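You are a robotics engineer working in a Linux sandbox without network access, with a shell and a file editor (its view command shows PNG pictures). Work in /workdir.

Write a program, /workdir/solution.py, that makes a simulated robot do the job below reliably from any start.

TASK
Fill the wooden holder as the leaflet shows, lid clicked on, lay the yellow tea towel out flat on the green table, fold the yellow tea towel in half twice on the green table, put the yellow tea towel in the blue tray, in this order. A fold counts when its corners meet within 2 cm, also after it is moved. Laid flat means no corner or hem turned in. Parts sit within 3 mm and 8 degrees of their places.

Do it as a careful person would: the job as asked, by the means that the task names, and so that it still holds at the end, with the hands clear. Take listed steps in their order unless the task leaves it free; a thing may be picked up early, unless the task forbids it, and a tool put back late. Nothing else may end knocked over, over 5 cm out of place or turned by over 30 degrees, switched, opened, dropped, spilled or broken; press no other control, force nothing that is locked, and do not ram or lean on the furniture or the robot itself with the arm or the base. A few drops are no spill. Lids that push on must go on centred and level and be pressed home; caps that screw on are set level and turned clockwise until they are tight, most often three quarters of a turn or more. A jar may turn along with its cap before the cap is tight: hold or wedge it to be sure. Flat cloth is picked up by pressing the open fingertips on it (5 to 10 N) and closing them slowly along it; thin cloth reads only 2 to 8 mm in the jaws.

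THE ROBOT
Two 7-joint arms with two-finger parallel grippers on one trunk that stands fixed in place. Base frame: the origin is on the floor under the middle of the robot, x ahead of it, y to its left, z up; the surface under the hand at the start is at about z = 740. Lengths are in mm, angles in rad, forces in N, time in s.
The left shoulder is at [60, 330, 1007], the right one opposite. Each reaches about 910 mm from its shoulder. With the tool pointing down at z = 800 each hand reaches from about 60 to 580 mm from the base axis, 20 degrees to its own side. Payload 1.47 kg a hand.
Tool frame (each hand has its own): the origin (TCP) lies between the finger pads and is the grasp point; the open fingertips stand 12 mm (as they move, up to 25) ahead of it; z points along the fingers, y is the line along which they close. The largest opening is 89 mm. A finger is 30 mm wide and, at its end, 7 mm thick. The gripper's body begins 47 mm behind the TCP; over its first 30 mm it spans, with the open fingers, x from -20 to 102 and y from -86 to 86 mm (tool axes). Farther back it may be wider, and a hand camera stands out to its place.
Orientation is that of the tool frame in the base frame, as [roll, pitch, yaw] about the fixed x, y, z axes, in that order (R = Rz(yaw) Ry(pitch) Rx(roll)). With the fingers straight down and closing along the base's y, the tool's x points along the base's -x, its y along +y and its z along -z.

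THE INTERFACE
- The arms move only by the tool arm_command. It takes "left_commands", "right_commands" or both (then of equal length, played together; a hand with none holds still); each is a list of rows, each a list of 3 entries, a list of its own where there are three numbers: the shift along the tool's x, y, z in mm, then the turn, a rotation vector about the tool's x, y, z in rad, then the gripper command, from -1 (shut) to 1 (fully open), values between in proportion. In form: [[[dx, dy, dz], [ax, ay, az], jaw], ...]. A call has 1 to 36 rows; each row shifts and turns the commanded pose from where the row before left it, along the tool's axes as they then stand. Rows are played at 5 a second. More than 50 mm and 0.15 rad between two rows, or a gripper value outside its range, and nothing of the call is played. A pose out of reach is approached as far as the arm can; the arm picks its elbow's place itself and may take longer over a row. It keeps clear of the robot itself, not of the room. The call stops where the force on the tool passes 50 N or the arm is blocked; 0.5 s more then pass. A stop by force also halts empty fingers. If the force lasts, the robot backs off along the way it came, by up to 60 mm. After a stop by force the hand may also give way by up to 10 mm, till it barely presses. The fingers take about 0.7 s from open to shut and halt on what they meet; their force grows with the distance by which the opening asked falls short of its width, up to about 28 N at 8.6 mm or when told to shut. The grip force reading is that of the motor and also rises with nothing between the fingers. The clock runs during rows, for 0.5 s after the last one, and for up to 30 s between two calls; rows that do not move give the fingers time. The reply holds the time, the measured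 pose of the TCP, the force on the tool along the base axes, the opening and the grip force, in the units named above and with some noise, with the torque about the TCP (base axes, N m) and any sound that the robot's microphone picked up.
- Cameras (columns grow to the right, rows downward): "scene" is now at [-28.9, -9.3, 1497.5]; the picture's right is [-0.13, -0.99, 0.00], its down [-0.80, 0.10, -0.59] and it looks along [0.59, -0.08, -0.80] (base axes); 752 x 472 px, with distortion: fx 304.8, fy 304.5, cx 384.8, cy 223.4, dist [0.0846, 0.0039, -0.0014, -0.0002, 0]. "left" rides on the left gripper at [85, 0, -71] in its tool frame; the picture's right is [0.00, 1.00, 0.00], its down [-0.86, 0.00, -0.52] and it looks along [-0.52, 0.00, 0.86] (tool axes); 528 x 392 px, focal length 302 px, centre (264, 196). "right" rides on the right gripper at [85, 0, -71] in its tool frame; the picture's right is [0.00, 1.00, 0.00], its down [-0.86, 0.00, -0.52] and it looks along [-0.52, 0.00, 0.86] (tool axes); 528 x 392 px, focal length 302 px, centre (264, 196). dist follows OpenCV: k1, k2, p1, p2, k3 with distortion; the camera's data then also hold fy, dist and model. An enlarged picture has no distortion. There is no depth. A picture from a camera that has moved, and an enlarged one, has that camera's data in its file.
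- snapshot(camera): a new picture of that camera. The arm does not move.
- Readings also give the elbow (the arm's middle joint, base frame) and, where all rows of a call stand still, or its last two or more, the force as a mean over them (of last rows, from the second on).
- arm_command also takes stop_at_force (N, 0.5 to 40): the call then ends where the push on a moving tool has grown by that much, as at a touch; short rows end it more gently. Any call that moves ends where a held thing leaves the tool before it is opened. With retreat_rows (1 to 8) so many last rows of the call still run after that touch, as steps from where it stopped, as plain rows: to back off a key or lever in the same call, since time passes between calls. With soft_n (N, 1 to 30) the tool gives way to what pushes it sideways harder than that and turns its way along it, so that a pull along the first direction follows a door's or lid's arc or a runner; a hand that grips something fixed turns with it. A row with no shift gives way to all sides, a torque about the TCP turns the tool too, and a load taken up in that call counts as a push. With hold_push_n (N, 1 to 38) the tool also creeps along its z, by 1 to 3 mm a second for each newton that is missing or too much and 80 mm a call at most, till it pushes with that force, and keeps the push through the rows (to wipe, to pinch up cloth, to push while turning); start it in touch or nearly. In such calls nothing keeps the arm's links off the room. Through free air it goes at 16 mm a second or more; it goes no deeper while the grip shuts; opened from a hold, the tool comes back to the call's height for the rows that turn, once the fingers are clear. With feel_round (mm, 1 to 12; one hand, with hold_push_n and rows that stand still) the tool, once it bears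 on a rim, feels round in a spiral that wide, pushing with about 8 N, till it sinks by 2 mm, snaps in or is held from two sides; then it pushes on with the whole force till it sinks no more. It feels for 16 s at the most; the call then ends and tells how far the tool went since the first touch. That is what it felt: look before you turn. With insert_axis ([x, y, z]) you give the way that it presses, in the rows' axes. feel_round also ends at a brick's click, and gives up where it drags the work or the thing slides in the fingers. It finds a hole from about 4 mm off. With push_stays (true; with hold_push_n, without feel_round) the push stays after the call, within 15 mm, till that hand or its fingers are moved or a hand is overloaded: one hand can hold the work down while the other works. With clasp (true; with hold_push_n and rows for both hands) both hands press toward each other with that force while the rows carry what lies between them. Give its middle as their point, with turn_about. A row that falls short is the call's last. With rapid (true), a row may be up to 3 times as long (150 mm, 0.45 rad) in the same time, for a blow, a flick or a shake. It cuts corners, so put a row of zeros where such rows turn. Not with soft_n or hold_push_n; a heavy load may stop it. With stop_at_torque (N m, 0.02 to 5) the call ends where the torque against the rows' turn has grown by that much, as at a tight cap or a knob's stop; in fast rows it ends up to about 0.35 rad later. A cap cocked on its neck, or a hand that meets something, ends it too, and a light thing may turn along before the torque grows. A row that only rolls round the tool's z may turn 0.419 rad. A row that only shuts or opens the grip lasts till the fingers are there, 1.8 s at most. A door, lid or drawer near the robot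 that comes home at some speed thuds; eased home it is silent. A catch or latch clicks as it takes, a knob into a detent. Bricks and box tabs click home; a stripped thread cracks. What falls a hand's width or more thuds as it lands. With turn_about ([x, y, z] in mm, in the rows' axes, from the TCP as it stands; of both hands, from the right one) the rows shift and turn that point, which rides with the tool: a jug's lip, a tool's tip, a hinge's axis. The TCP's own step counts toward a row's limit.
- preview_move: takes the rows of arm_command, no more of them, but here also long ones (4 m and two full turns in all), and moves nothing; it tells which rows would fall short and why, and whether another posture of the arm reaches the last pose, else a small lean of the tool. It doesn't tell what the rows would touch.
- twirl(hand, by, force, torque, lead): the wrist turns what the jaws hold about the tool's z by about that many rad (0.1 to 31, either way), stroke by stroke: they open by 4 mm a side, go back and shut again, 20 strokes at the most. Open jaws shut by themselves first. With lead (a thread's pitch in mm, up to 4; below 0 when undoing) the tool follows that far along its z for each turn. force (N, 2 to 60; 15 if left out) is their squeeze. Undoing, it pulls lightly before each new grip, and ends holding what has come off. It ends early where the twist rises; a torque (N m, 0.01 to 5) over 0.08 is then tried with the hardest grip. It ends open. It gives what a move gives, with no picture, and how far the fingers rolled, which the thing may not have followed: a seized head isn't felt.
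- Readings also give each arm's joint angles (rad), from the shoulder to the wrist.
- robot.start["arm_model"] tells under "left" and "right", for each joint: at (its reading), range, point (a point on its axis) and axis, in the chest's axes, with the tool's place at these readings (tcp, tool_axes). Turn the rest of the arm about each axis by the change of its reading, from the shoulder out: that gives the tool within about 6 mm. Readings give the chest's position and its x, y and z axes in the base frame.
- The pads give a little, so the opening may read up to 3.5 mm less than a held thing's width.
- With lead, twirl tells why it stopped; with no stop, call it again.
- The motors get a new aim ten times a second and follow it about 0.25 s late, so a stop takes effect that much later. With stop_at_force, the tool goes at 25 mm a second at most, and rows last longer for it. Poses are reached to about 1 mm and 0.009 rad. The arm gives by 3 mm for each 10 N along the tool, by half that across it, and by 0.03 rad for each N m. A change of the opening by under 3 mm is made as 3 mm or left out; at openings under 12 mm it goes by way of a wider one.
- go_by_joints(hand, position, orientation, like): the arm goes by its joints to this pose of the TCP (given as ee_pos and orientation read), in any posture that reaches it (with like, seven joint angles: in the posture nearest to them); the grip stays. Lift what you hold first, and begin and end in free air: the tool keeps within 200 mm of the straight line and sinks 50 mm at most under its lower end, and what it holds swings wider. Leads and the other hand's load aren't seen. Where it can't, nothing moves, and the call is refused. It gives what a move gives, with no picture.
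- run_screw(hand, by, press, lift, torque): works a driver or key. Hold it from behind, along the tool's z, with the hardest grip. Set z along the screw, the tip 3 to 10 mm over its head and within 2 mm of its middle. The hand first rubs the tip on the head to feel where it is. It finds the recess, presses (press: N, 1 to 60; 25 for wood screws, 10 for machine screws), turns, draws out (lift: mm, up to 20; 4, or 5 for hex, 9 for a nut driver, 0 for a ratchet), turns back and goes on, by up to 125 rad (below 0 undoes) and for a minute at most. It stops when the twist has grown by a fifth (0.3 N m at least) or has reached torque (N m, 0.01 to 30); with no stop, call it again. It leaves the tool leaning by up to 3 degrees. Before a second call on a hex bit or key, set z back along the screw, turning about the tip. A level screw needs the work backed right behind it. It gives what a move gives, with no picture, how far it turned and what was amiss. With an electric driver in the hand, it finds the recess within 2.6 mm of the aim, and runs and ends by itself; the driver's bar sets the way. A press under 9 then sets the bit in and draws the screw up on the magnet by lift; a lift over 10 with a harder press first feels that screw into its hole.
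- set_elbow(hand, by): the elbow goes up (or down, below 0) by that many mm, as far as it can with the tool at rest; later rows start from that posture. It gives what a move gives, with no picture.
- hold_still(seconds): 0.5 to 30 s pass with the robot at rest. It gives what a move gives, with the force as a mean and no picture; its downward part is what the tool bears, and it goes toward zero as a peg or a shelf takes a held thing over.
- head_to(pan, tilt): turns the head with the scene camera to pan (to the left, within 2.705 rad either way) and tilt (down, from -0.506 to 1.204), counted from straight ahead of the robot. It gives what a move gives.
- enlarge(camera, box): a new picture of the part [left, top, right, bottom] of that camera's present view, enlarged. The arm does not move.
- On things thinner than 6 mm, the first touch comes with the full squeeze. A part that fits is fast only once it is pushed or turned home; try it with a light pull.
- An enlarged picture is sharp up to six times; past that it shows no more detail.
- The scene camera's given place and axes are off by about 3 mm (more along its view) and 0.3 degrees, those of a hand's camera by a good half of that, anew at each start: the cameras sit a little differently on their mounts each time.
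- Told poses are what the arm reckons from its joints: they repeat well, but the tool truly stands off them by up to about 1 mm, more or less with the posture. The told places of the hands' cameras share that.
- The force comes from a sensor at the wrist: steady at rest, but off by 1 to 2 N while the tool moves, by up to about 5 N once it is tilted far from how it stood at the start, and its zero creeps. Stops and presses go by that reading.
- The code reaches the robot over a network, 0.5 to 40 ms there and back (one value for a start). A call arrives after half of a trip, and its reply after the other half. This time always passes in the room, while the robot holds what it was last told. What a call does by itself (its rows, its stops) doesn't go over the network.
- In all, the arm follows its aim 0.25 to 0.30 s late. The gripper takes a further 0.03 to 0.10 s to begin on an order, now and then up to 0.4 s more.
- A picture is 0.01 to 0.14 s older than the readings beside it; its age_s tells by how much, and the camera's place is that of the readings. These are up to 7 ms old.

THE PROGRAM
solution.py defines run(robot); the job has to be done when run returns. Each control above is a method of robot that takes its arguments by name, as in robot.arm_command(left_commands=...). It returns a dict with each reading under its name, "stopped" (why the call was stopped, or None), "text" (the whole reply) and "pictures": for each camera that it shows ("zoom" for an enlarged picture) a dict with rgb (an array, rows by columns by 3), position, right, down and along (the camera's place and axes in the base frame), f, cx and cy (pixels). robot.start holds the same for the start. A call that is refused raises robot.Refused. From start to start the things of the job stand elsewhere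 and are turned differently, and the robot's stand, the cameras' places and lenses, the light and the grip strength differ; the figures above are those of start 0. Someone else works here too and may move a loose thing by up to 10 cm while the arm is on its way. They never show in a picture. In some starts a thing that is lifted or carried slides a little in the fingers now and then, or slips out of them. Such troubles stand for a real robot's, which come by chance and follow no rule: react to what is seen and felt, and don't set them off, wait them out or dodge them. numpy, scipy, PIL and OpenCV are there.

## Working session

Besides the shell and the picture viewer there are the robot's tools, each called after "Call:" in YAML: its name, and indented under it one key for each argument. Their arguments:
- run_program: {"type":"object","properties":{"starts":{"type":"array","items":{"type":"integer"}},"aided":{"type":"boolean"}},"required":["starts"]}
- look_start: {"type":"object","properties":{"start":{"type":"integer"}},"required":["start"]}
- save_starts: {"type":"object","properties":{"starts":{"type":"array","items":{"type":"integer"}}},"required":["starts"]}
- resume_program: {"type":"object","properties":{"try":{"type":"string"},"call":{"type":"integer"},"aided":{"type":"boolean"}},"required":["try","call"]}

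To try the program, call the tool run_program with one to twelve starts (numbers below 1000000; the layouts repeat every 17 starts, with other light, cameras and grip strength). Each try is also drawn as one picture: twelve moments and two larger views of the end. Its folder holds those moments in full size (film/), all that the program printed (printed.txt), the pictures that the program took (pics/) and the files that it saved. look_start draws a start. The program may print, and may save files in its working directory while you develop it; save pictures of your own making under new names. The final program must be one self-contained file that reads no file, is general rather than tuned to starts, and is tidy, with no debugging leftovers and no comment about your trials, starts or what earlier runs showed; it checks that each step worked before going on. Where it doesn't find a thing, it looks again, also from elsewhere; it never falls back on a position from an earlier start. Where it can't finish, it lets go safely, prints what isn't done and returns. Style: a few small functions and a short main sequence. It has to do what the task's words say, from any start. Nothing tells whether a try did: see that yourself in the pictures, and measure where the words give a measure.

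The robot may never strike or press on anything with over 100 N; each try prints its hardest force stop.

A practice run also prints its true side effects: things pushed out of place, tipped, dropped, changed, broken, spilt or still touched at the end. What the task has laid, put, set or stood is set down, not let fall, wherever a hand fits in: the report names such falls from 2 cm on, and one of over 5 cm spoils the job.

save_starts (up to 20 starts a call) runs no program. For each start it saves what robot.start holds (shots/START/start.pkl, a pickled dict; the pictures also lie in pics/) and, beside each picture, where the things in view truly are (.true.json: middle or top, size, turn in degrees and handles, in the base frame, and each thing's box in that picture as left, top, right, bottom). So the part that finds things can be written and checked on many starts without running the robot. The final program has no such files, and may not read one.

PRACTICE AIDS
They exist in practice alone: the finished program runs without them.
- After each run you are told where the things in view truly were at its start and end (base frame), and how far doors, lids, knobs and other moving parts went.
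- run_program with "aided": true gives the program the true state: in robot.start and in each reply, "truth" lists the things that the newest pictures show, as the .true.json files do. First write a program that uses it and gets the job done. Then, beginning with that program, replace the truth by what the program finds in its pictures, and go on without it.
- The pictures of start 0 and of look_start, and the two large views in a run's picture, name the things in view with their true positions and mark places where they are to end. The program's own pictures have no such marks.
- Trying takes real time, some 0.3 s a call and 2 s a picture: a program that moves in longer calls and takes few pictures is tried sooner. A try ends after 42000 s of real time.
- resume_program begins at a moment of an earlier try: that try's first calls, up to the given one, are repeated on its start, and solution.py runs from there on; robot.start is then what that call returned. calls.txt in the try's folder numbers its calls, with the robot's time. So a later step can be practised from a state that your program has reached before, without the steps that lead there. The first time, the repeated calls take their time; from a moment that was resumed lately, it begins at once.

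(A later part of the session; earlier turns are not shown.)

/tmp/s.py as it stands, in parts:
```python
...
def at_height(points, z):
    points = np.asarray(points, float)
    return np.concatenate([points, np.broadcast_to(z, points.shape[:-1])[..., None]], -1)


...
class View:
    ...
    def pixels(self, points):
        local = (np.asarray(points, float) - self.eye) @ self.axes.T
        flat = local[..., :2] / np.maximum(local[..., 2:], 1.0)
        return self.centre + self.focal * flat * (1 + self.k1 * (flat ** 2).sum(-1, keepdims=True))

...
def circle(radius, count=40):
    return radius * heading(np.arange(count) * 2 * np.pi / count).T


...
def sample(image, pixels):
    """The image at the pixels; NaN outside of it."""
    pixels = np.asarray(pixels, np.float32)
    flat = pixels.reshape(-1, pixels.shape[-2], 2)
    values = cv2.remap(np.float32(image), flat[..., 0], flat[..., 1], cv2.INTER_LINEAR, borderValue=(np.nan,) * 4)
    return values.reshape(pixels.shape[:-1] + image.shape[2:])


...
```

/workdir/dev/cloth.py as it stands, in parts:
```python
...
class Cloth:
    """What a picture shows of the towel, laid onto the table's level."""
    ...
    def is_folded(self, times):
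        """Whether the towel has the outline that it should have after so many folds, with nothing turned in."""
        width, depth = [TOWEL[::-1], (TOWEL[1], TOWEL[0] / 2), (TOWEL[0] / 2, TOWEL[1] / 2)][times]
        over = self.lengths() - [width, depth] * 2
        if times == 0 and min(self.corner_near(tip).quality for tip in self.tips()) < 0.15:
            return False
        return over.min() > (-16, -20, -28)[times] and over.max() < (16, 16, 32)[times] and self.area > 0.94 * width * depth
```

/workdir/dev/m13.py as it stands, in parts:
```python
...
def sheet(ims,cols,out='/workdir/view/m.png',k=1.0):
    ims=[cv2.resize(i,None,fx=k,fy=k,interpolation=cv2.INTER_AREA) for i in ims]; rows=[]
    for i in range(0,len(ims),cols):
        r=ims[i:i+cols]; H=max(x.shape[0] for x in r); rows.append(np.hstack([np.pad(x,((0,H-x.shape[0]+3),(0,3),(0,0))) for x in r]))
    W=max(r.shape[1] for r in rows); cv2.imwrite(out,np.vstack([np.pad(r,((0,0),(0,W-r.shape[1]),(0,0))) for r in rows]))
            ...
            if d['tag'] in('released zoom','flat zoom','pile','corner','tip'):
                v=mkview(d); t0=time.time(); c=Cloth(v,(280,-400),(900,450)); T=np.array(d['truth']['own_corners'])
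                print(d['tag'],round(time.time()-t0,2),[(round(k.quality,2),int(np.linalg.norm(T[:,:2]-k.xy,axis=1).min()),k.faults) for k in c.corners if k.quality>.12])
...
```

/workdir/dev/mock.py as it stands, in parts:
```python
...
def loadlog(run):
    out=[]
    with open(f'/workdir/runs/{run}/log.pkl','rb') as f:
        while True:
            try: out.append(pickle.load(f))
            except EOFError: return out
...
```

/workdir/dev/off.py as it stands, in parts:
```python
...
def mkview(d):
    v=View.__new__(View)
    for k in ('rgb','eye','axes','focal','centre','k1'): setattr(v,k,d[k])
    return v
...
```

```bash
cd /workdir/runs; for s in 85 86 87 88 89 94 97 98 100; do echo == $s; grep -E -A12 "released" 039_start$s/notes.txt | grep -E "place|overhang|SLID|OBSERVE|ASTRAY|stopped|release at" | sed -e 's/array//g; s/np.float64//g' | cut -c1-250; done
```

```text
== 85
[463 853s] place [ 617.46 -125.  ] 0.0 25.0
[466 868s]    release at [([297.19,   2.48, -14.8 ]), ([ 296.96, -253.2 ,  -14.5 ])]
[469 871s]   overhang [[366, 29, 626], [353, -280, 625], [703, -285, 741], [702, 33, 741]] open 0.78 top 746.0 sides [309. 369. 318. 355.] diag [475. 483.]
[477 886s] SLID [([145.69,  -0.15,   1.9 ,  -0.  ,  -0.  ,  -0.  ]), ([145.08,   0.43,   0.85,  -0.01,   0.  ,   0.  ])] [([-1. ,  0.2,  1.4]), ([-1.1,  0. ,  3.7])]
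[484 896s] OBSERVE area 143 [310. 453. 312. 442.] [0.74, 0.52, 0.22, 0.22, 0.07] [[355, -24, 739], [399, -333, 741], [851, -275, 741], [806, 38, 741]] open 1.0 top 746.0 sides [312. 456. 316. 455.] diag [556. 551.]
== 86
[342 629s] place [542.5 -10. ] -0.07 -10.44
[345 644s]    release at [([257.96, 138.55, -16.1 ]), ([ 239.63, -120.48,  -15.9 ])]
[348 647s]   overhang [[633, -174, 752], [659, 137, 742], [307, 169, 631], [319, -137, 616]] open 0.73 top 770.0 sides [312. 370. 307. 344.] diag [488. 454.]
[356 662s] SLID [([120.94,  -8.69,   0.58,   0.  ,   0.01,  -0.  ]), ([121.11,  -7.53,   1.4 ,   0.  ,   0.  ,   0.  ])] [([-1.8,  0.4,  5.7]), ([-1.8, -0.2,  5.8])]
[363 670s] OBSERVE area 144 [312. 438. 319. 461.] [0.66, 0.55, 0.2, 0.07, 0.03] [[752, -184, 741], [774, 128, 743], [323, 167, 741], [307, -146, 750]] open 0.98 top 768.0 sides [313. 453. 314. 447.] diag [554. 541.]
[375 721s]    release at [([643.75,  -0.91,  43.07]), ([ 585.91, -216.63,   42.26])]
[381 732s] OBSERVE area 100 [358. 288. 277. 293.] [0.6, 0.59, 0.25, 0.11, 0.05] [[280, -183, 711], [423, -198, 741], [661, 22, 742], [403, 90, 750]] open 0.66 top 782.0 sides [147. 324. 267. 302.] diag [434. 289.]
[429 866s] place [542.5 -10. ] -0.07 -10.44
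[432 881s]    release at [([257.55, 142.52, -16.1 ]), ([ 240.11, -117.35,  -16.  ])]
[435 884s]   overhang [[656, 140, 758], [634, -165, 741], [312, -133, 614], [316, 169, 630]] open 0.73 top 758.0 sides [306. 348. 302. 364.] diag [462. 474.]
[443 898s] SLID [([120.74,  -9.29,   0.68,   0.  ,  -0.  ,  -0.01]), ([121.71,  -7.83,   1.5 ,  -0.  ,  -0.  ,   0.01])] [([-1.3,  0.3,  5.6]), ([-1.2,  0.5,  5.8])]
[450 907s] OBSERVE area 144 [313. 440. 311. 464.] [0.6, 0.42, 0.24, 0.09] [[770, 141, 746], [754, -172, 741], [304, -146, 751], [322, 167, 741]] open 0.98 top 757.0 sides [313. 451. 314. 449.] diag [547. 549.]
[462 954s]    release at [([774.53,  46.24,  14.85]), ([ 749.18, -170.35,   14.36])]
[470 967s] OBSERVE area 108 [342. 329. 283. 296.] [0.7, 0.61, 0.15, 0.15, 0.14] [[604, -158, 768], [447, -224, 741], [514, 110, 751], [813, 62, 741]] open 0.7 top 779.0 sides [172. 341. 303. 305.] diag [283. 464.]
[517 1102s] place [542.5 -10. ] -0.07 -10.44
[520 1117s]    release at [([254.96, 138.8 , -14.7 ]), ([ 239.38, -116.92,  -15.7 ])]
[523 1119s]   overhang [[632, -174, 751], [658, 135, 749], [321, 166, 633], [334, -139, 617]] open 0.73 top 770.0 sides [310. 358. 306. 329.] diag [476. 444.]
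[531 1134s] SLID [([121.24,  -8.19,   0.68,  -0.  ,   0.01,  -0.  ]), ([121.81,  -7.93,   1.5 ,   0.  ,   0.  ,   0.  ])] [([-1.4,  0.5,  5.2]), ([-1.5,  0.5,  5.9])]
[538 1142s] OBSERVE area 144 [312. 440. 321. 460.] [0.66, 0.53, 0.2, 0.07, 0.03] [[752, -185, 741], [773, 129, 743], [325, 163, 741], [306, -151, 745]] open 0.98 top 769.0 sides [315. 449. 315. 447.] diag [551. 545.]
[542 1152s] ASTRAY 38.7 {'left': ([ 0.37,  0.42, 38.69,  0.  ,  0.  ,  0.  ])} head pan, tilt: [-0.017, 0.897]
[550 1162s] OBSERVE area 144 [313. 440. 321. 458.] [0.63, 0.57, 0.2, 0.06, 0.02] [[752, -185, 741], [773, 129, 743], [325, 163, 741], [306, -151, 745]] open 0.98 top 769.0 sides [315. 449. 315. 447.] diag [551. 545.]
== 87
[295 439s] place [645.68 -55.  ] -0.21 18.48
[298 454s]    release at [([331.85, 147.87, -16.8 ]), ([ 275.28, -106.62,  -15.1 ])]
[301 457s]   overhang [[716, 104, 741], [659, -206, 741], [372, -129, 592], [370, 179, 645]] open 0.75 top 748.0 sides [315. 332. 313. 367.] diag [441. 491.]
[309 473s] SLID [([145.06, -26.27,  31.69,   0.  ,  -0.  ,   0.  ]), ([173.23, -37.91,   0.89,  -0.  ,  -0.  ,   0.01])] [([-2.2,  0.2,  1.9]), ([-0.5, -0.6,  3.2])]
[316 482s] OBSERVE area 136 [313. 421. 315. 445.] [0.61, 0.59, 0.58, 0.23] [[809, 87, 741], [836, -229, 741], [415, -266, 741], [354, 45, 742]] open 0.94 top 768.0 sides [317. 423. 317. 457.] diag [529. 554.]
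[328 528s]    release at [([695.88,  -1.68,  42.43]), ([ 629.39, -262.1 ,   40.9 ])]
[335 537s] OBSERVE area 106 [415. 291. 318. 272.] [0.69, 0.57, 0.1, 0.08, 0.04] [[679, 13, 743], [460, 79, 741], [347, -295, 744], [531, -236, 760]] open 0.7 top 778.0 sides [229. 391. 194. 290.] diag [453. 323.]
[439 830s] place [645.68 -50.  ] -0.21 21.03
[442 845s]    release at [([331.54, 145.92, -16.8 ]), ([276.41, -97.38, -15.5 ])]
[445 848s]   overhang [[717, 136, 743], [671, -178, 741], [356, -109, 599], [353, 190, 649]] open 0.77 top 748.0 sides [317. 352. 303. 380.] diag [459. 495.]
[453 864s] SLID [([147.86, -27.21,  32.86,  -0.  ,   0.  ,  -0.  ]), ([173.73, -36.38,   0.99,  -0.  ,   0.  ,   0.  ])] [([-2.2,  0.5,  1.7]), ([-1. , -0.4,  3.3])]
[460 874s] OBSERVE area 138 [306. 430. 316. 434.] [0.65, 0.64, 0.59, 0.17] [[794, 118, 743], [843, -196, 741], [420, -263, 741], [345, 36, 743]] open 0.95 top 763.0 sides [318. 428. 308. 456.] diag [534. 549.]
[472 922s]    release at [([693.45,  -2.02,  42.03]), ([ 629.46, -256.92,   42.  ])]
[478 930s] OBSERVE area 105 [417. 301. 315. 271.] [0.77, 0.58, 0.1, 0.05, 0.04] [[676, 18, 744], [457, 79, 741], [347, -301, 741], [535, -234, 765]] open 0.69 top 780.0 sides [227. 396. 201. 290.] diag [458. 323.]
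[566 1184s] place [645.68 -50.  ] -0.21 21.03
[569 1199s]    release at [([328.93, 154.24, -14.7 ]), ([ 275.85, -105.54,  -15.8 ])]
[572 1202s]   overhang [[714, 121, 741], [664, -191, 741], [364, -120, 595], [362, 184, 643]] open 0.75 top 748.0 sides [316. 341. 308. 371.] diag [449. 491.]
[580 1218s] SLID [([146.86, -26.71,  31.26,   0.  ,   0.  ,  -0.  ]), ([172.83, -37.48,   1.29,  -0.  ,  -0.  ,  -0.  ])] [([-2.1,  0.8,  2.1]), ([-1.2, -1. ,  2.7])]
[587 1228s] OBSERVE area 139 [310. 428. 316. 443.] [0.68, 0.61, 0.57, 0.21] [[807, 102, 741], [836, -215, 741], [411, -257, 741], [353, 50, 743]] open 0.96 top 757.0 sides [318. 427. 312. 457.] diag [535. 551.]
== 88
[371 710s] place [ 515.12 -110.  ] 0.0 25.0
[374 726s] ASTRAY 46.71 {'left': ([21.48,  1.65, 38.7 ,  0.  ,  0.  , -0.  ]), 'right': ([24.08, -1.35, 40.  ,  0.  ,  0.01,  0.  ])} head pan, tilt: [-0.105, 1.0]
[374 726s] stopped None
[374 726s]    release at [([216.61,  19.45,  23.7 ]), ([ 219.36, -239.2 ,   25.  ])]
[377 728s]   overhang [[244, -268, 649], [253, 44, 644], [620, 49, 745], [625, -264, 742]] open 0.82 top 746.0 sides [312. 381. 313. 392.] diag [501. 493.]
[385 743s] SLID [([146.37,  -1.76,   0.18,   0.  ,   0.  ,  -0.  ]), ([145.18,  -0.4 ,   1.4 ,   0.  ,   0.01,   0.  ])] [([-1.3,  0.7,  5.9]), ([-1.7,  0.2,  5.8])]
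[392 753s] OBSERVE area 148 [314. 459. 313. 461.] [0.75, 0.63, 0.53, 0.34] [[313, -272, 743], [310, 42, 741], [764, 47, 744], [768, -265, 742]] open 0.99 top 747.0 sides [314. 454. 312. 455.] diag [552. 551.]
== 89
[450 895s] place [655.5  25. ] 0.0 8.83
[453 910s]    release at [([350.94, 150.48, -16.2 ]), ([ 350.89, -101.5 ,  -16.1 ])]
[456 912s]   overhang [[411, 177, 628], [407, -133, 627], [755, -139, 741], [755, 178, 741]] open 0.76 top 746.0 sides [310. 366. 317. 362.] diag [481. 480.]
[464 927s] SLID [([129.8 ,   0.66,   1.4 ,  -0.  ,   0.  ,  -0.  ]), ([131.51,   1.01,   1.  ,  -0.  ,  -0.  ,   0.  ])] [([-1.1,  0.4,  2.2]), ([0.6, 0.1, 3. ])]
[471 935s] OBSERVE area 147 [312. 456. 313. 456.] [0.76, 0.56, 0.49, 0.25] [[421, 186, 741], [415, -127, 742], [872, -138, 741], [877, 177, 741]] open 1.0 top 745.0 sides [313. 457. 315. 456.] diag [555. 553.]
== 94
[455 908s] place [660.81 -60.  ] 0.0 15.0
[458 924s]    release at [([349.71,  69.55, -14.2 ]), ([ 352.11, -186.63,  -16.5 ])]
[461 927s]   overhang [[400, -220, 630], [390, 92, 629], [755, 105, 741], [758, -211, 741]] open 0.79 top 745.0 sides [312. 382. 316. 375.] diag [494. 490.]
[469 942s] SLID [([136.02,   0.06,   1.08,   0.  ,  -0.  ,  -0.  ]), ([135.59,   0.7 ,   1.  ,   0.  ,   0.  ,   0.  ])] [([-0.6,  0.6,  2.6]), ([ 0. , -1.3,  3.5])]
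[476 953s] OBSERVE area 138 [314. 433. 311. 431.] [0.57, 0.54, 0.28, 0.25] [[400, -218, 724], [392, 97, 728], [845, 105, 742], [848, -208, 741]] open 0.98 top 747.0 sides [315. 453. 313. 448.] diag [550. 549.]
[487 989s]    release at [([ 837.57, -189.09,   16.01])]
[489 993s]    release at [([483.27,  63.58,  21.88])]
[497 1002s] OBSERVE area 112 [259. 390. 310. 310.] [0.6, 0.22, 0.05, 0.05, 0.03] [[406, -146, 689], [420, 41, 748], [740, 181, 741], [805, -130, 741]] open 0.79 top 781.0 sides [197. 349. 318. 403.] diag [470. 421.]
== 97
[532 1021s] place [558.08 -25.  ] 0.0 14.49
[535 1036s]    release at [([246.46, 101.38, -13.3 ]), ([ 248.84, -154.02,  -16.3 ])]
[538 1039s]   overhang [[307, -183, 630], [313, 128, 625], [651, 135, 743], [653, -178, 741]] open 0.76 top 748.0 sides [311. 358. 313. 363.] diag [482. 472.]
[546 1054s] SLID [([135.95,  -1.22,   1.14,   0.  ,  -0.  ,   0.  ]), ([135.51,   0.77,   0.53,  -0.  ,  -0.01,  -0.  ])] [([-0.4,  0.3,  5. ]), ([-0.7,  0.3,  5.6])]
[553 1066s] OBSERVE area 145 [310. 450. 311. 456.] [0.74, 0.71, 0.47, 0.41] [[334, -182, 743], [330, 132, 741], [785, 133, 743], [786, -178, 741]] open 1.0 top 748.0 sides [314. 455. 311. 452.] diag [550. 551.]
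== 98
[346 608s] place [ 500.03 -140.  ] 0.0 10.0
[349 624s] ASTRAY 53.04 {'left': ([20.07,  1.24, 39.  ,  0.  ,  0.  , -0.01]), 'right': ([28.07, -0.64, 45.  ,  0.  ,  0.  ,  0.01])} head pan, tilt: [-0.171, 0.984]
[349 624s] stopped None
[349 624s]    release at [([215.19,  -8.62,  24.  ]), ([ 223.19, -270.78,   30.  ])]
[352 626s]   overhang [[253, -293, 651], [263, 19, 643], [617, 32, 746], [623, -280, 748]] open 0.81 top 748.0 sides [312. 369. 312. 383.] diag [497. 480.]
[360 640s] SLID [([130.03,  -1.01,   0.88,  -0.  ,   0.  ,  -0.  ]), ([129.47,   1.1 ,   0.7 ,  -0.  ,  -0.  ,   0.  ])] [([-1.1,  0.6,  5.3]), ([-1. , -0.7,  5.7])]
[367 650s] OBSERVE area 146 [313. 459. 322. 449.] [0.81, 0.56, 0.43, 0.07, 0.03] [[300, -292, 741], [293, 21, 741], [730, 32, 745], [752, -279, 748]] open 0.99 top 750.0 sides [313. 437. 312. 452.] diag [538. 548.]
[379 693s]    release at [([724.34, -37.25,  42.19]), ([ 691.51, -298.15,   40.9 ])]
[385 701s] OBSERVE area 135 [312. 427. 324. 411.] [0.64, 0.51, 0.21, 0.15] [[684, -324, 754], [697, -13, 743], [342, 51, 741], [292, -261, 741]] open 0.91 top 756.0 sides [311. 361. 316. 397.] diag [508. 475.]
[395 731s] place [ 500.03 -140.  ] 0.0 10.0
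[398 746s] ASTRAY 51.2 {'left': ([19.47,  0.16, 40.  ,  0.  ,  0.  , -0.  ]), 'right': ([24.97, -0.16, 44.7 ,  0.  , -0.  ,  0.  ])} head pan, tilt: [-0.171, 0.984]
[398 746s] stopped None
[398 746s]    release at [([214.54, -13.87,  25.  ]), ([ 219.96, -266.15,   29.7 ])]
[401 748s]   overhang [[621, -301, 746], [621, 14, 742], [256, 10, 644], [261, -301, 647]] open 0.82 top 746.0 sides [315. 378. 311. 373.] diag [490. 488.]
[409 764s] SLID [([130.13,  -1.21,   0.68,  -0.  ,  -0.  ,   0.  ]), ([129.97,  -0.2 ,   0.5 ,   0.  ,   0.  ,   0.01])] [([-0.8,  0.3,  6.4]), ([-1.5, -0.8,  6. ])]
[416 775s] OBSERVE area 147 [311. 455. 322. 455.] [0.66, 0.65, 0.54, 0.05, 0.0] [[750, -301, 746], [737, 12, 741], [295, 10, 741], [298, -302, 744]] open 1.0 top 754.0 sides [313. 442. 312. 452.] diag [551. 540.]
[428 817s]    release at [([724.09, -38.04,  42.78]), ([ 693.26, -293.36,   44.5 ])]
[434 826s] OBSERVE area 137 [314. 420. 315. 435.] [0.76, 0.6, 0.16, 0.04] [[301, -285, 741], [333, 29, 741], [722, -15, 749], [680, -312, 743]] open 0.93 top 766.0 sides [316. 392. 300. 380.] diag [500. 487.]
[444 859s] place [ 500.03 -140.  ] 0.0 10.0
[447 874s] ASTRAY 51.65 {'left': ([20.87,  1.94, 39.3 ,  0.  ,  0.  ,  0.  ]), 'right': ([25.87,  0.16, 44.7 ,  0.  ,  0.  ,  0.  ])} head pan, tilt: [-0.171, 0.984]
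[447 874s] stopped None
[447 874s]    release at [([215.94,  -7.5 ,  24.3 ]), ([ 220.94, -270.25,   29.7 ])]
[450 876s]   overhang [[263, -303, 664], [264, 5, 658], [632, 17, 744], [630, -296, 741]] open 0.83 top 748.0 sides [308. 378. 313. 375.] diag [495. 481.]
[458 891s] SLID [([131.83,  -1.11,   0.78,   0.  ,   0.  ,  -0.  ]), ([129.97,   0.6 ,   0.7 ,   0.  ,   0.  ,  -0.  ])] [([-1. ,  0.6,  6.1]), ([-1.3, -0.9,  6.1])]
[465 901s] OBSERVE area 144 [312. 451. 320. 436.] [0.82, 0.51, 0.45, 0.08, 0.03] [[308, -297, 741], [309, 15, 741], [736, 17, 743], [759, -293, 741]] open 0.98 top 757.0 sides [312. 427. 311. 451.] diag [531. 545.]
[477 944s]    release at [([725.12, -37.21,  41.9 ]), ([ 691.74, -296.96,   40.  ])]
[483 952s] OBSERVE area 135 [313. 421. 322. 438.] [0.64, 0.59, 0.06, 0.03, 0.03] [[675, -319, 772], [713, -16, 743], [328, 30, 741], [300, -284, 744]] open 0.92 top 774.0 sides [307. 388. 315. 378.] diag [493. 492.]
[493 982s] place [ 500.03 -140.  ] 0.0 10.0
[496 997s] ASTRAY 50.6 {'left': ([18.57, -3.78, 40.4 ,  0.01, -0.  , -0.01]), 'right': ([25.37,  2.58, 43.7 ,  0.  , -0.  ,  0.  ])} head pan, tilt: [-0.171, 0.984]
[496 997s] stopped None
[496 997s]    release at [([213.59, -15.62,  25.4 ]), ([ 220.36, -265.6 ,   28.7 ])]
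[499 999s]   overhang [[620, -305, 748], [621, 7, 741], [247, 10, 647], [257, -299, 647]] open 0.81 top 748.0 sides [312. 386. 309. 377.] diag [499. 485.]
[507 1014s] SLID [([131.33,  -1.21,   0.98,   0.  ,   0.  ,  -0.01]), ([129.67,   1.1 ,   0.8 ,   0.  ,  -0.  ,   0.  ])] [([-1.1,  0.1,  6. ]), ([-1.6, -0.7,  6. ])]
[514 1024s] OBSERVE area 146 [310. 456. 320. 456.] [0.68, 0.61, 0.41, 0.04] [[748, -305, 748], [739, 5, 741], [297, 10, 741], [297, -301, 744]] open 0.99 top 755.0 sides [310. 442. 311. 451.] diag [550. 538.]
[526 1065s]    release at [([724.23, -38.87,  45.07]), ([ 693.34, -290.16,   44.7 ])]
[532 1073s] OBSERVE area 136 [314. 426. 315. 435.] [0.77, 0.62, 0.33, 0.03] [[295, -282, 741], [330, 31, 741], [722, -11, 753], [678, -314, 744]] open 0.93 top 761.0 sides [315. 394. 306. 384.] diag [506. 490.]
[542 1102s] place [ 500.03 -140.  ] 0.0 10.0
[545 1117s] ASTRAY 48.98 {'left': ([19.17,  0.06, 39.6 ,  0.  ,  0.  ,  0.01]), 'right': ([23.27,  0.34, 43.1 ,  0.  ,  0.  ,  0.01])} head pan, tilt: [-0.171, 0.984]
[545 1117s] stopped None
[545 1117s]    release at [([214.21,  -8.08,  24.6 ]), ([ 218.34, -271.18,   28.1 ])]
[548 1119s]   overhang [[257, -294, 650], [245, 18, 644], [618, 27, 745], [623, -285, 742]] open 0.82 top 750.0 sides [312. 387. 312. 377.] diag [492. 494.]
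[556 1135s] SLID [([130.13,  -1.21,   0.78,  -0.  ,  -0.  ,  -0.  ]), ([129.47,  -0.2 ,   0.5 ,   0.  ,  -0.  ,   0.  ])] [([-1.1, -1. ,  6.2]), ([-1.3, -0.3,  6.2])]
[563 1145s] OBSERVE area 146 [312. 452. 319. 450.] [0.79, 0.61, 0.39, 0.06, 0.04] [[299, -294, 741], [294, 19, 741], [734, 26, 743], [751, -284, 742]] open 0.99 top 754.0 sides [313. 440. 310. 452.] diag [540. 548.]
[575 1186s]    release at [([724.75, -37.96,  42.26]), ([ 693.3 , -292.56,   40.1 ])]
[582 1195s] OBSERVE area 136 [313. 423. 317. 441.] [0.67, 0.65, 0.2, 0.08, 0.03] [[683, -321, 745], [725, -12, 745], [344, 59, 741], [293, -252, 741]] open 0.93 top 759.0 sides [312. 388. 315. 396.] diag [509. 494.]
== 100
[562 1017s] place [655.81 -50.  ] 0.0 7.27
[565 1032s]    release at [([348.36,  78.98, -13.3 ]), ([ 353.06, -180.15,  -16.8 ])]
[568 1035s]   overhang [[412, -205, 630], [419, 105, 627], [754, 115, 741], [756, -200, 742]] open 0.77 top 746.0 sides [310. 354. 315. 362.] diag [481. 469.]
[576 1050s] SLID [([129.9 ,  -0.38,   2.66,   0.  ,  -0.  ,   0.  ]), ([131.52,  -0.68,   2.13,   0.  ,  -0.  ,   0.  ])] [([0.5, 0. , 0.2]), ([-0.1, -1.2,  2.2])]
[583 1059s] OBSERVE area 144 [313. 453. 312. 436.] [0.69, 0.51, 0.49, 0.22] [[437, -249, 741], [397, 64, 736], [848, 122, 741], [887, -190, 742]] open 1.0 top 747.0 sides [316. 455. 314. 454.] diag [554. 552.]
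[638 1195s] place [655.81 -45.  ] 0.0 8.0
[641 1210s]    release at [([351.79,  79.68, -16.3 ]), ([ 351.19, -170.35,  -16.4 ])]
[644 1212s]   overhang [[755, -210, 742], [758, 106, 746], [405, 110, 628], [411, -199, 628]] open 0.79 top 746.0 sides [316. 372. 309. 363.] diag [488. 477.]
[652 1227s] SLID [([130.12,  -0.11,   2.36,   0.  ,  -0.  ,   0.  ]), ([131.61,   1.08,   1.93,  -0.  ,   0.  ,   0.  ])] [([0.3, 0.2, 0.7]), ([-0.5, -1. ,  3.1])]
[659 1237s] OBSERVE area 144 [310. 453. 314. 441.] [0.67, 0.64, 0.56, 0.22] [[887, -200, 742], [850, 113, 746], [397, 61, 736], [436, -249, 741]] open 1.0 top 746.0 sides [315. 456. 312. 454.] diag [555. 550.]
```

```bash
cd /workdir/dev; cat > m33.py <<'E'
from m13 import *
import re
# usage: m33.py cols scale runprefix : the observation after each final lay
ims=[]
for run in sorted(glob.glob(f'/workdir/runs/{sys.argv[3]}*')):
    txt=open(run+'/notes.txt').read(); run=os.path.basename(run)
    ns=[int(m[1]) for m in re.finditer(r'\[(\d+) \d+s\] released',txt)]
    L=loadlog(run) if ns else []
    for n in ns:
        d=next((d for d in L if d['tag']=='observe' and d['n']>n),None)
        if d is None: continue
        v=mkview(d); c=Cloth(v,d['low'],d['high']); g=c.grid
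        im=np.uint8(np.nan_to_num(sample(v.rgb,v.pixels(at_height(g.xy,741)))))[...,::-1].copy()
        def px(p): return tuple(int(x) for x in ((np.array(p[:2])-g.low)/g.cell)[::-1].round())
        if d.get('truth'):
            for p in d['truth']['own_corners']: cv2.circle(im,px(p),3,(0,0,0),-1)
        im=im[::-1,::-1].copy(); cv2.putText(im,f"{run[9:]}:{d['n']} {'FLAT' if c.is_folded(0) else ''}",(3,24),0,.9,(0,0,255),2); ims.append(im)
sheet(ims,int(sys.argv[1]),k=float(sys.argv[2]))
E
python3 m33.py 6 0.72 039
```

```text
(no output)
```

View /workdir/view/m.png

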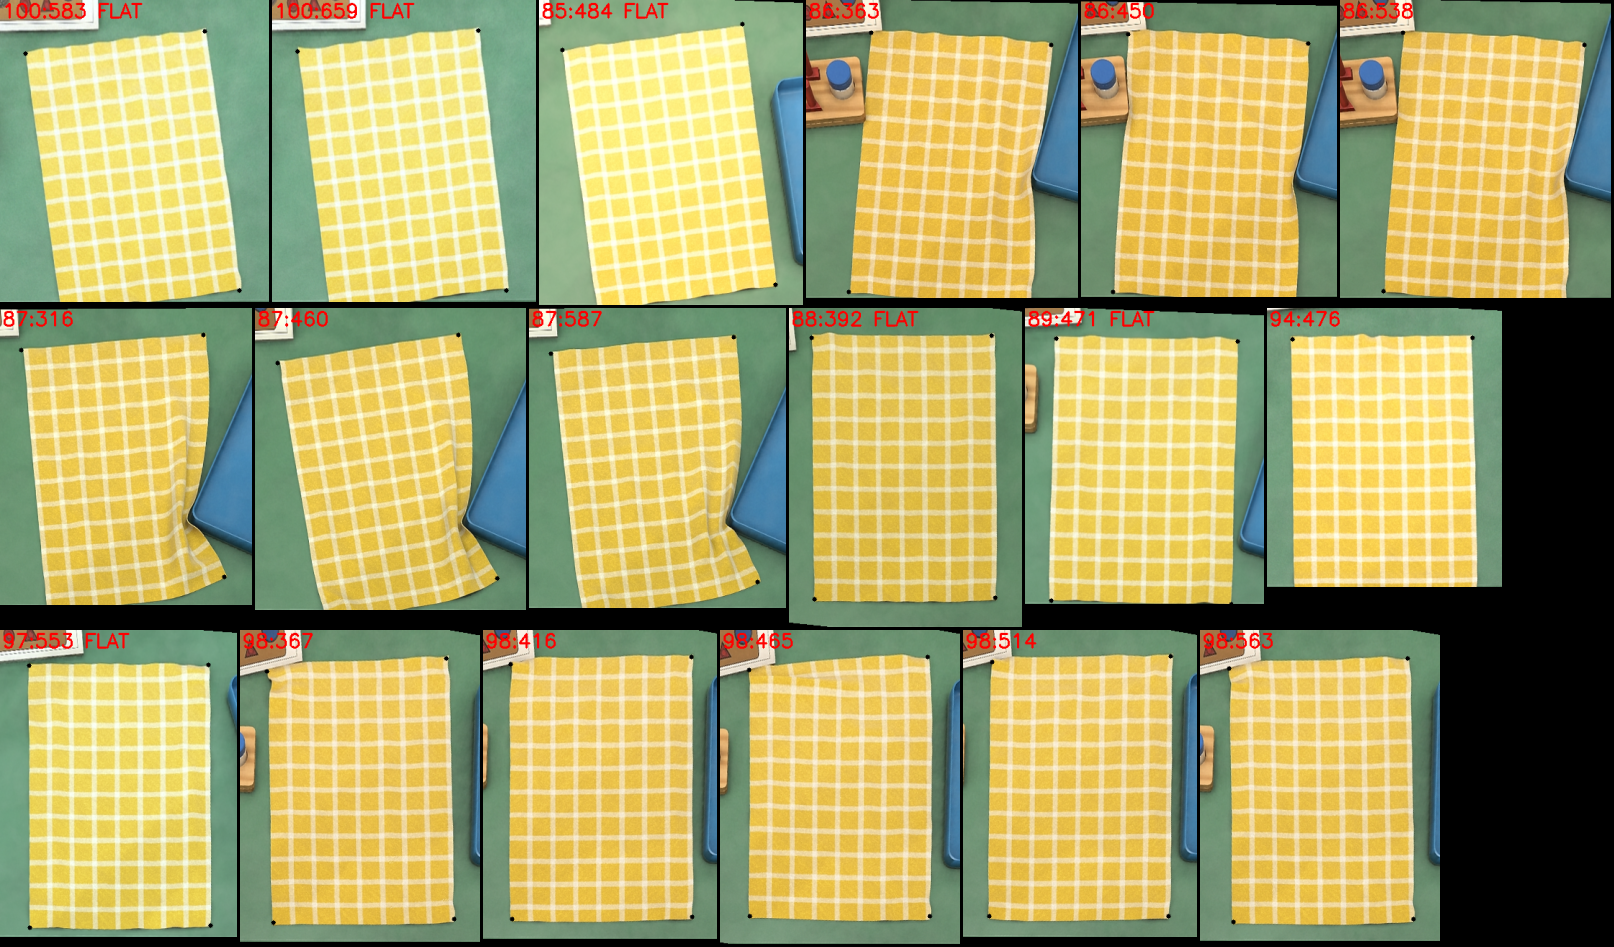

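```bash
cd /workdir; ls dev; wc -l dev/*.py solution.py; cat dev/build.sh; cat dev/e5.py; cat dev/base.py
```

```text
base.py
build.sh
cloth.py
cloth0.py
cloth4.py
dbg.py
e1.py
e10.py
e11.py
e12.py
e13.py
e14.py
e15.py
e16.py
e17.py
e2.py
e3.py
e4.py
e5.py
e6.py
e7.py
e8.py
e9.py
edit.py
explib.py
fit.py
holder.py
holder0.py
kin.py
m1.py
m10.py
m11.py
m12.py
m13.py
m14.py
m15.py
m16.py
m17.py
m18.py
m19.py
m2.py
m20.py
m21.py
m22.py
m23.py
m24.py
m25.py
m26.py
m27.py
m28.py
m29.py
m3.py
m30.py
m31.py
m32.py
m33.py
m4.py
m5.py
m6.py
m7.py
m8.py
m9.py
mock.py
mont.py
off.py
parts.py
towel.py
towel0.py
towel1.py
towel2.py
towel3.py
towel4.py
towel5.py
var.sh
   246 dev/base.py
   157 dev/cloth.py
   140 dev/cloth0.py
   142 dev/cloth4.py
    60 dev/dbg.py
    26 dev/e1.py
    32 dev/e10.py
    32 dev/e11.py
    40 dev/e12.py
    17 dev/e13.py
    42 dev/e14.py
    32 dev/e15.py
    60 dev/e16.py
    10 dev/e17.py
    34 dev/e2.py
    10 dev/e3.py
    14 dev/e4.py
    19 dev/e5.py
    15 dev/e6.py
    22 dev/e7.py
    40 dev/e8.py
    47 dev/e9.py
     4 dev/edit.py
    74 dev/explib.py
   103 dev/fit.py
   403 dev/holder.py
   347 dev/holder0.py
    34 dev/kin.py
    29 dev/m1.py
    43 dev/m10.py
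     9 dev/m11.py
    23 dev/m12.py
    31 dev/m13.py
     8 dev/m14.py
    10 dev/m15.py
    17 dev/m16.py
    19 dev/m17.py
    17 dev/m18.py
    11 dev/m19.py
    51 dev/m2.py
    19 dev/m20.py
    19 dev/m21.py
     6 dev/m22.py
    22 dev/m23.py
    14 dev/m24.py
    17 dev/m25.py
    29 dev/m26.py
    23 dev/m27.py
    20 dev/m28.py
    18 dev/m29.py
    20 dev/m3.py
    15 dev/m30.py
    20 dev/m31.py
    18 dev/m32.py
    18 dev/m33.py
    36 dev/m4.py
    10 dev/m5.py
     9 dev/m6.py
     5 dev/m7.py
    15 dev/m8.py
    28 dev/m9.py
    38 dev/mock.py
    16 dev/mont.py
    36 dev/off.py
   259 dev/parts.py
   525 dev/towel.py
   324 dev/towel0.py
   369 dev/towel1.py
   382 dev/towel2.py
   450 dev/towel3.py
   515 dev/towel4.py
   511 dev/towel5.py
  1772 solution.py
  8048 total
cd /workdir/dev; cat base.py fit.py parts.py holder.py cloth.py towel.py dbg.py $1 > ../solution.py; python3 -m py_compile ../solution.py
def run(robot):
    robot = Tap(robot); rig = Rig(robot)
    rig.park('right'); rig.park('left')
    table = find_table(rig.view('scene'))
    f = Filling(rig, table)
    try:
        f.fill()
    except Trouble as e:
        note('TROUBLE', e); print(e); return
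    note('PART1 DONE real', time.time()-robot.t0, 'scene error', rig.scene_error, 'holder', f.holder)
    rig.park('left')
    table = find_table(rig.view('scene'))
    t = Towel(rig, table, f.holder)
    TRY['limit'] = robot.t + 900
    try:
        t.tidy()
    except Trouble as e:
        note('TROUBLE', e); print(e)
    note('real', time.time()-robot.t0)
from dataclasses import dataclass
from itertools import permutations, product

import cv2
import numpy as np
from scipy import ndimage
from scipy.optimize import least_squares
from scipy.spatial.transform import Rotation

TABLE = 740.0
SHOULDER = {"left": np.array([60.0, 330.0]), "right": np.array([60.0, -330.0])}
SIDE = {"left": 1, "right": -1}
OTHER = {"left": "right", "right": "left"}
FULL_GAP = 89.0


def finger_reach(gap):
    """How far the fingertips stand ahead of the TCP at this opening."""
    return np.interp(gap, [0, 15, 30, 50, 70, 89], [24.5, 25.2, 24.8, 22.9, 18.6, 12.3])


class Trouble(Exception):
    """A step cannot be finished."""


# ---------------------------------------------------------------- geometry

def unit(v):
    return np.asarray(v, float) / (np.linalg.norm(v) + 1e-9)


def heading(angle):
    return np.array([np.cos(angle), np.sin(angle)])


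def angle_of(v):
    return np.arctan2(v[1], v[0])


def wrap(angle, period=2 * np.pi):
    return (angle + period / 2) % period - period / 2


def turned(points, angle):
    c, s = np.cos(angle), np.sin(angle)
    return np.asarray(points, float) @ np.array([[c, s], [-s, c]])


def at_height(points, z):
    points = np.asarray(points, float)
    return np.concatenate([points, np.broadcast_to(z, points.shape[:-1])[..., None]], -1)


def pose(xy, z, turn, lean=(0, 0)):
    """A hand pose: place, heading of the camera's side, and the fingers' lean from straight down."""
    return np.array([xy[0], xy[1], z, turn, lean[0], lean[1]], float)


def frame(p):
    return (Rotation.from_rotvec([p[5], -p[4], 0]) * Rotation.from_euler("z", p[3])).as_matrix()


def pose_of(place, axes, near_turn):
    lean = -unit(axes[:2, 2]) * np.arccos(np.clip(axes[2, 2], -1, 1))
    turn = angle_of(Rotation.from_rotvec([-lean[1], lean[0], 0]).apply(axes[:, 0]))
    return pose(place, place[2], near_turn + wrap(turn - near_turn), lean)


def tool_axes(p):
    return frame(p) * [1, -1, -1]


def placed(p, points):
    return p[:3] + np.asarray(points, float) @ frame(p).T


def carried(p, old, new):
    """Where pose p comes to be when something fixed to it goes from pose old to pose new."""
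    change = frame(new) @ frame(old).T
    return pose_of(new[:3] + change @ (p - old)[:3], change @ frame(p), p[3] + new[3] - old[3])


def raised(p, by):
    return p + [0, 0, by, 0, 0, 0]


def bearing(hand, xy):
    """The heading at which the wrist is in the middle of its range."""
    return angle_of(np.asarray(xy[:2]) - SHOULDER[hand])


def in_reach(hand, p, spare=15):
    """Whether the wrist is near enough to the shoulder at this pose."""
    fingers = tool_axes(p)[:, 2]
    flange = p[:3] - 247 * fingers - at_height(SHOULDER[hand], 1007)
    along = flange @ fingers
    return np.hypot(along, np.linalg.norm(flange - along * fingers) - 76) < 645 - spare


def upright(hand, xy, z, turn=None, lean=(0, 0)):
    """A pose in reach, with the fingers as near to upright, or to the given lean, as may be."""
    outward = bearing(hand, xy)
    turn = outward if turn is None else outward + wrap(turn - outward)
    for stoop in np.arange(0, 1.0, 0.025):
        p = pose(xy, z, turn, lean + stoop * heading(outward))
        if in_reach(hand, p):
            break
    return p


def tips_at(p, place, gap):
    """The pose p shifted so that the fingertips are at the place."""
    return p + np.r_[place - placed(p, [0, 0, -finger_reach(gap)]), 0, 0, 0]


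# ---------------------------------------------------------------- cameras

class View:
    """A picture with its camera."""

    def __init__(self, picture):
        self.rgb = picture["rgb"]
        self.eye = np.array(picture["position"], float)
        axes = np.array([picture["right"], picture["down"], picture["along"]], float)
        self.axes = Rotation.from_matrix(axes).as_matrix()
        self.focal = np.array([picture["f"], picture.get("fy", picture["f"])])
        self.centre = np.array([picture["cx"], picture["cy"]]) - 0.5
        self.k1 = picture["dist"][0] if "dist" in picture else 0.0

    def pixels(self, points):
        local = (np.asarray(points, float) - self.eye) @ self.axes.T
        flat = local[..., :2] / np.maximum(local[..., 2:], 1.0)
        return self.centre + self.focal * flat * (1 + self.k1 * (flat ** 2).sum(-1, keepdims=True))

    def on_plane(self, pixels, z):
        flat = (np.asarray(pixels, float) - self.centre) / self.focal
        flat = flat / (1 + self.k1 * (flat ** 2).sum(-1, keepdims=True))
        rays = at_height(flat, 1.0) @ self.axes
        return self.eye[:2] + rays[..., :2] * (z - self.eye[2]) / rays[..., 2:]


# ---------------------------------------------------------------- the robot

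class Rig:
    """The robot, moved by absolute poses and finger gaps."""

    def __init__(self, robot):
        self.robot = robot
        self.state = robot.start
        self.gap = {hand: FULL_GAP if self.width(hand) > 80 else 0.0 for hand in SIDE}
        self.sounds, self.parked = [], set()
        self.scene_error = np.zeros(3)

    def width(self, hand):
        return self.state[hand + "_grip_width"]

    def force(self, hand):
        return np.array(self.state[hand + "_contact_force"])

    def pose(self, hand):
        place = self.state[hand + "_ee_pos"]
        axes = Rotation.from_euler("xyz", self.state[hand + "_orientation"]).as_matrix()
        wrist = bearing(hand, place) + SIDE[hand] * self.state[hand + "_joint angles"][6]
        return pose_of(place, axes * [1, -1, -1], wrist)

    def play(self, paths, **options):
        """Plays lists of (pose, gap), one entry a row; tells whether the robot stopped early."""
        rows = {}
        for hand, path in paths.items():
            last, rows[hand] = self.pose(hand), []
            for p, gap in path:
                axes = tool_axes(last)
                turn = Rotation.from_matrix(axes.T @ tool_axes(p)).as_rotvec()
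                jaw = float(np.clip(2 * gap / FULL_GAP - 1, -1, 1))
                rows[hand].append([((p - last)[:3] @ axes).round(4).tolist(), turn.round(6).tolist(), jaw])
                last = p
        for first in range(0, len(path), 36):
            commands = {hand + "_commands": rows[hand][first:first + 36] for hand in rows}
            self.state = self.robot.arm_command(**commands, **options)
            self.parked -= set(paths)
            self.sounds += [line for line in self.state["text"].splitlines() if line.startswith("heard")]
            self.gap.update({hand: paths[hand][first:first + 36][-1][1] for hand in paths})
            astray = max(np.linalg.norm((self.pose(hand) - paths[hand][first:first + 36][-1][0])[:3]) for hand in paths)
            if astray > 20 and not self.state["stopped"] and "hold_push_n" not in options:
                note("ASTRAY", astray, {h: self.pose(h) - paths[h][first:first + 36][-1][0] for h in paths}, self.state["text"].splitlines()[-1][:200])
            if self.state["stopped"] or astray > 25:
                return True
        return False

    def move(self, goals, gap=None, step=45.0, rest=0, **options):
        """Takes each hand in goals through its pose or list of poses, all hands in step."""
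        legs = {hand: np.vstack([self.pose(hand), goal]) for hand, goal in goals.items()}
        paths = {hand: [] for hand in goals}
        for spans in zip(*(np.diff(leg, axis=0) for leg in legs.values())):
            count = max(max(np.linalg.norm(s[:3]) / step, (abs(s[3]) + np.linalg.norm(s[4:])) / 0.14) for s in spans)
            count = max(1, int(np.ceil(count)))
            for (hand, path), span in zip(paths.items(), spans):
                start = path[-1] if path else legs[hand][0]
                path += [start + span * k / count for k in range(1, count + 1)]
        return self.play({hand: [(p, self.gap[hand] if gap is None else gap) for p in path + path[-1:] * rest]
                          for hand, path in paths.items()}, **options)

    def rise(self, hand, z=TABLE + 130):
        now = self.pose(hand)
        if now[2] < z - 5:
            self.move({hand: upright(hand, now, z, now[3])})

    def look(self, hand, xy, height):
        """The hand camera's view from above a place, with the fingers open."""
        self.rise(hand)
        self.move({hand: upright(hand, xy, TABLE + height)}, gap=FULL_GAP, rest=1)
        return self.view(hand)

    def park(self, hand):
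        """Takes an empty hand out of the head's view of the table."""
        if hand in self.parked:
            return
        self.rise(hand)
        goal = pose((270, 540 * SIDE[hand]), 1020, 0.8 * SIDE[hand])
        for _ in range(2):
            try:
                self.state = self.robot.go_by_joints(
                    hand=hand, position=goal[:3].tolist(), like=[-0.8, -0.6, 0, 2.5, 0, 1.25, 0],
                    orientation=Rotation.from_matrix(tool_axes(goal)).as_euler("xyz").tolist())
                break
            except self.robot.Refused:
                note("PARK refused")
                self.move({hand: [upright(hand, (400, 330 * SIDE[hand]), 1000), goal]})
        self.parked.add(hand)

    def corrected(self, camera, picture):
        view = View(picture)
        view.eye -= self.scene_error * (camera == "scene")
        return view

    def view(self, camera):
        return self.corrected(camera, self.robot.snapshot(camera=camera)["pictures"][camera])

    def close_view(self, camera, whole, points):
        """An enlarged picture that just holds the points; whole is a present view of that camera."""
        pixels = whole.pixels(points).reshape(-1, 2)
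        size = np.array(whole.rgb.shape[1::-1])
        half = size / 2 * np.clip((np.ptp(pixels, axis=0) / size).max(), 1 / 6, 1)
        middle = np.clip((pixels.min(0) + pixels.max(0)) / 2, half, size - half)
        box = [int(round(v)) for v in (*(middle - half), *(middle + half))]
        return self.corrected(camera, self.robot.enlarge(camera=camera, box=box)["pictures"]["zoom"])
```

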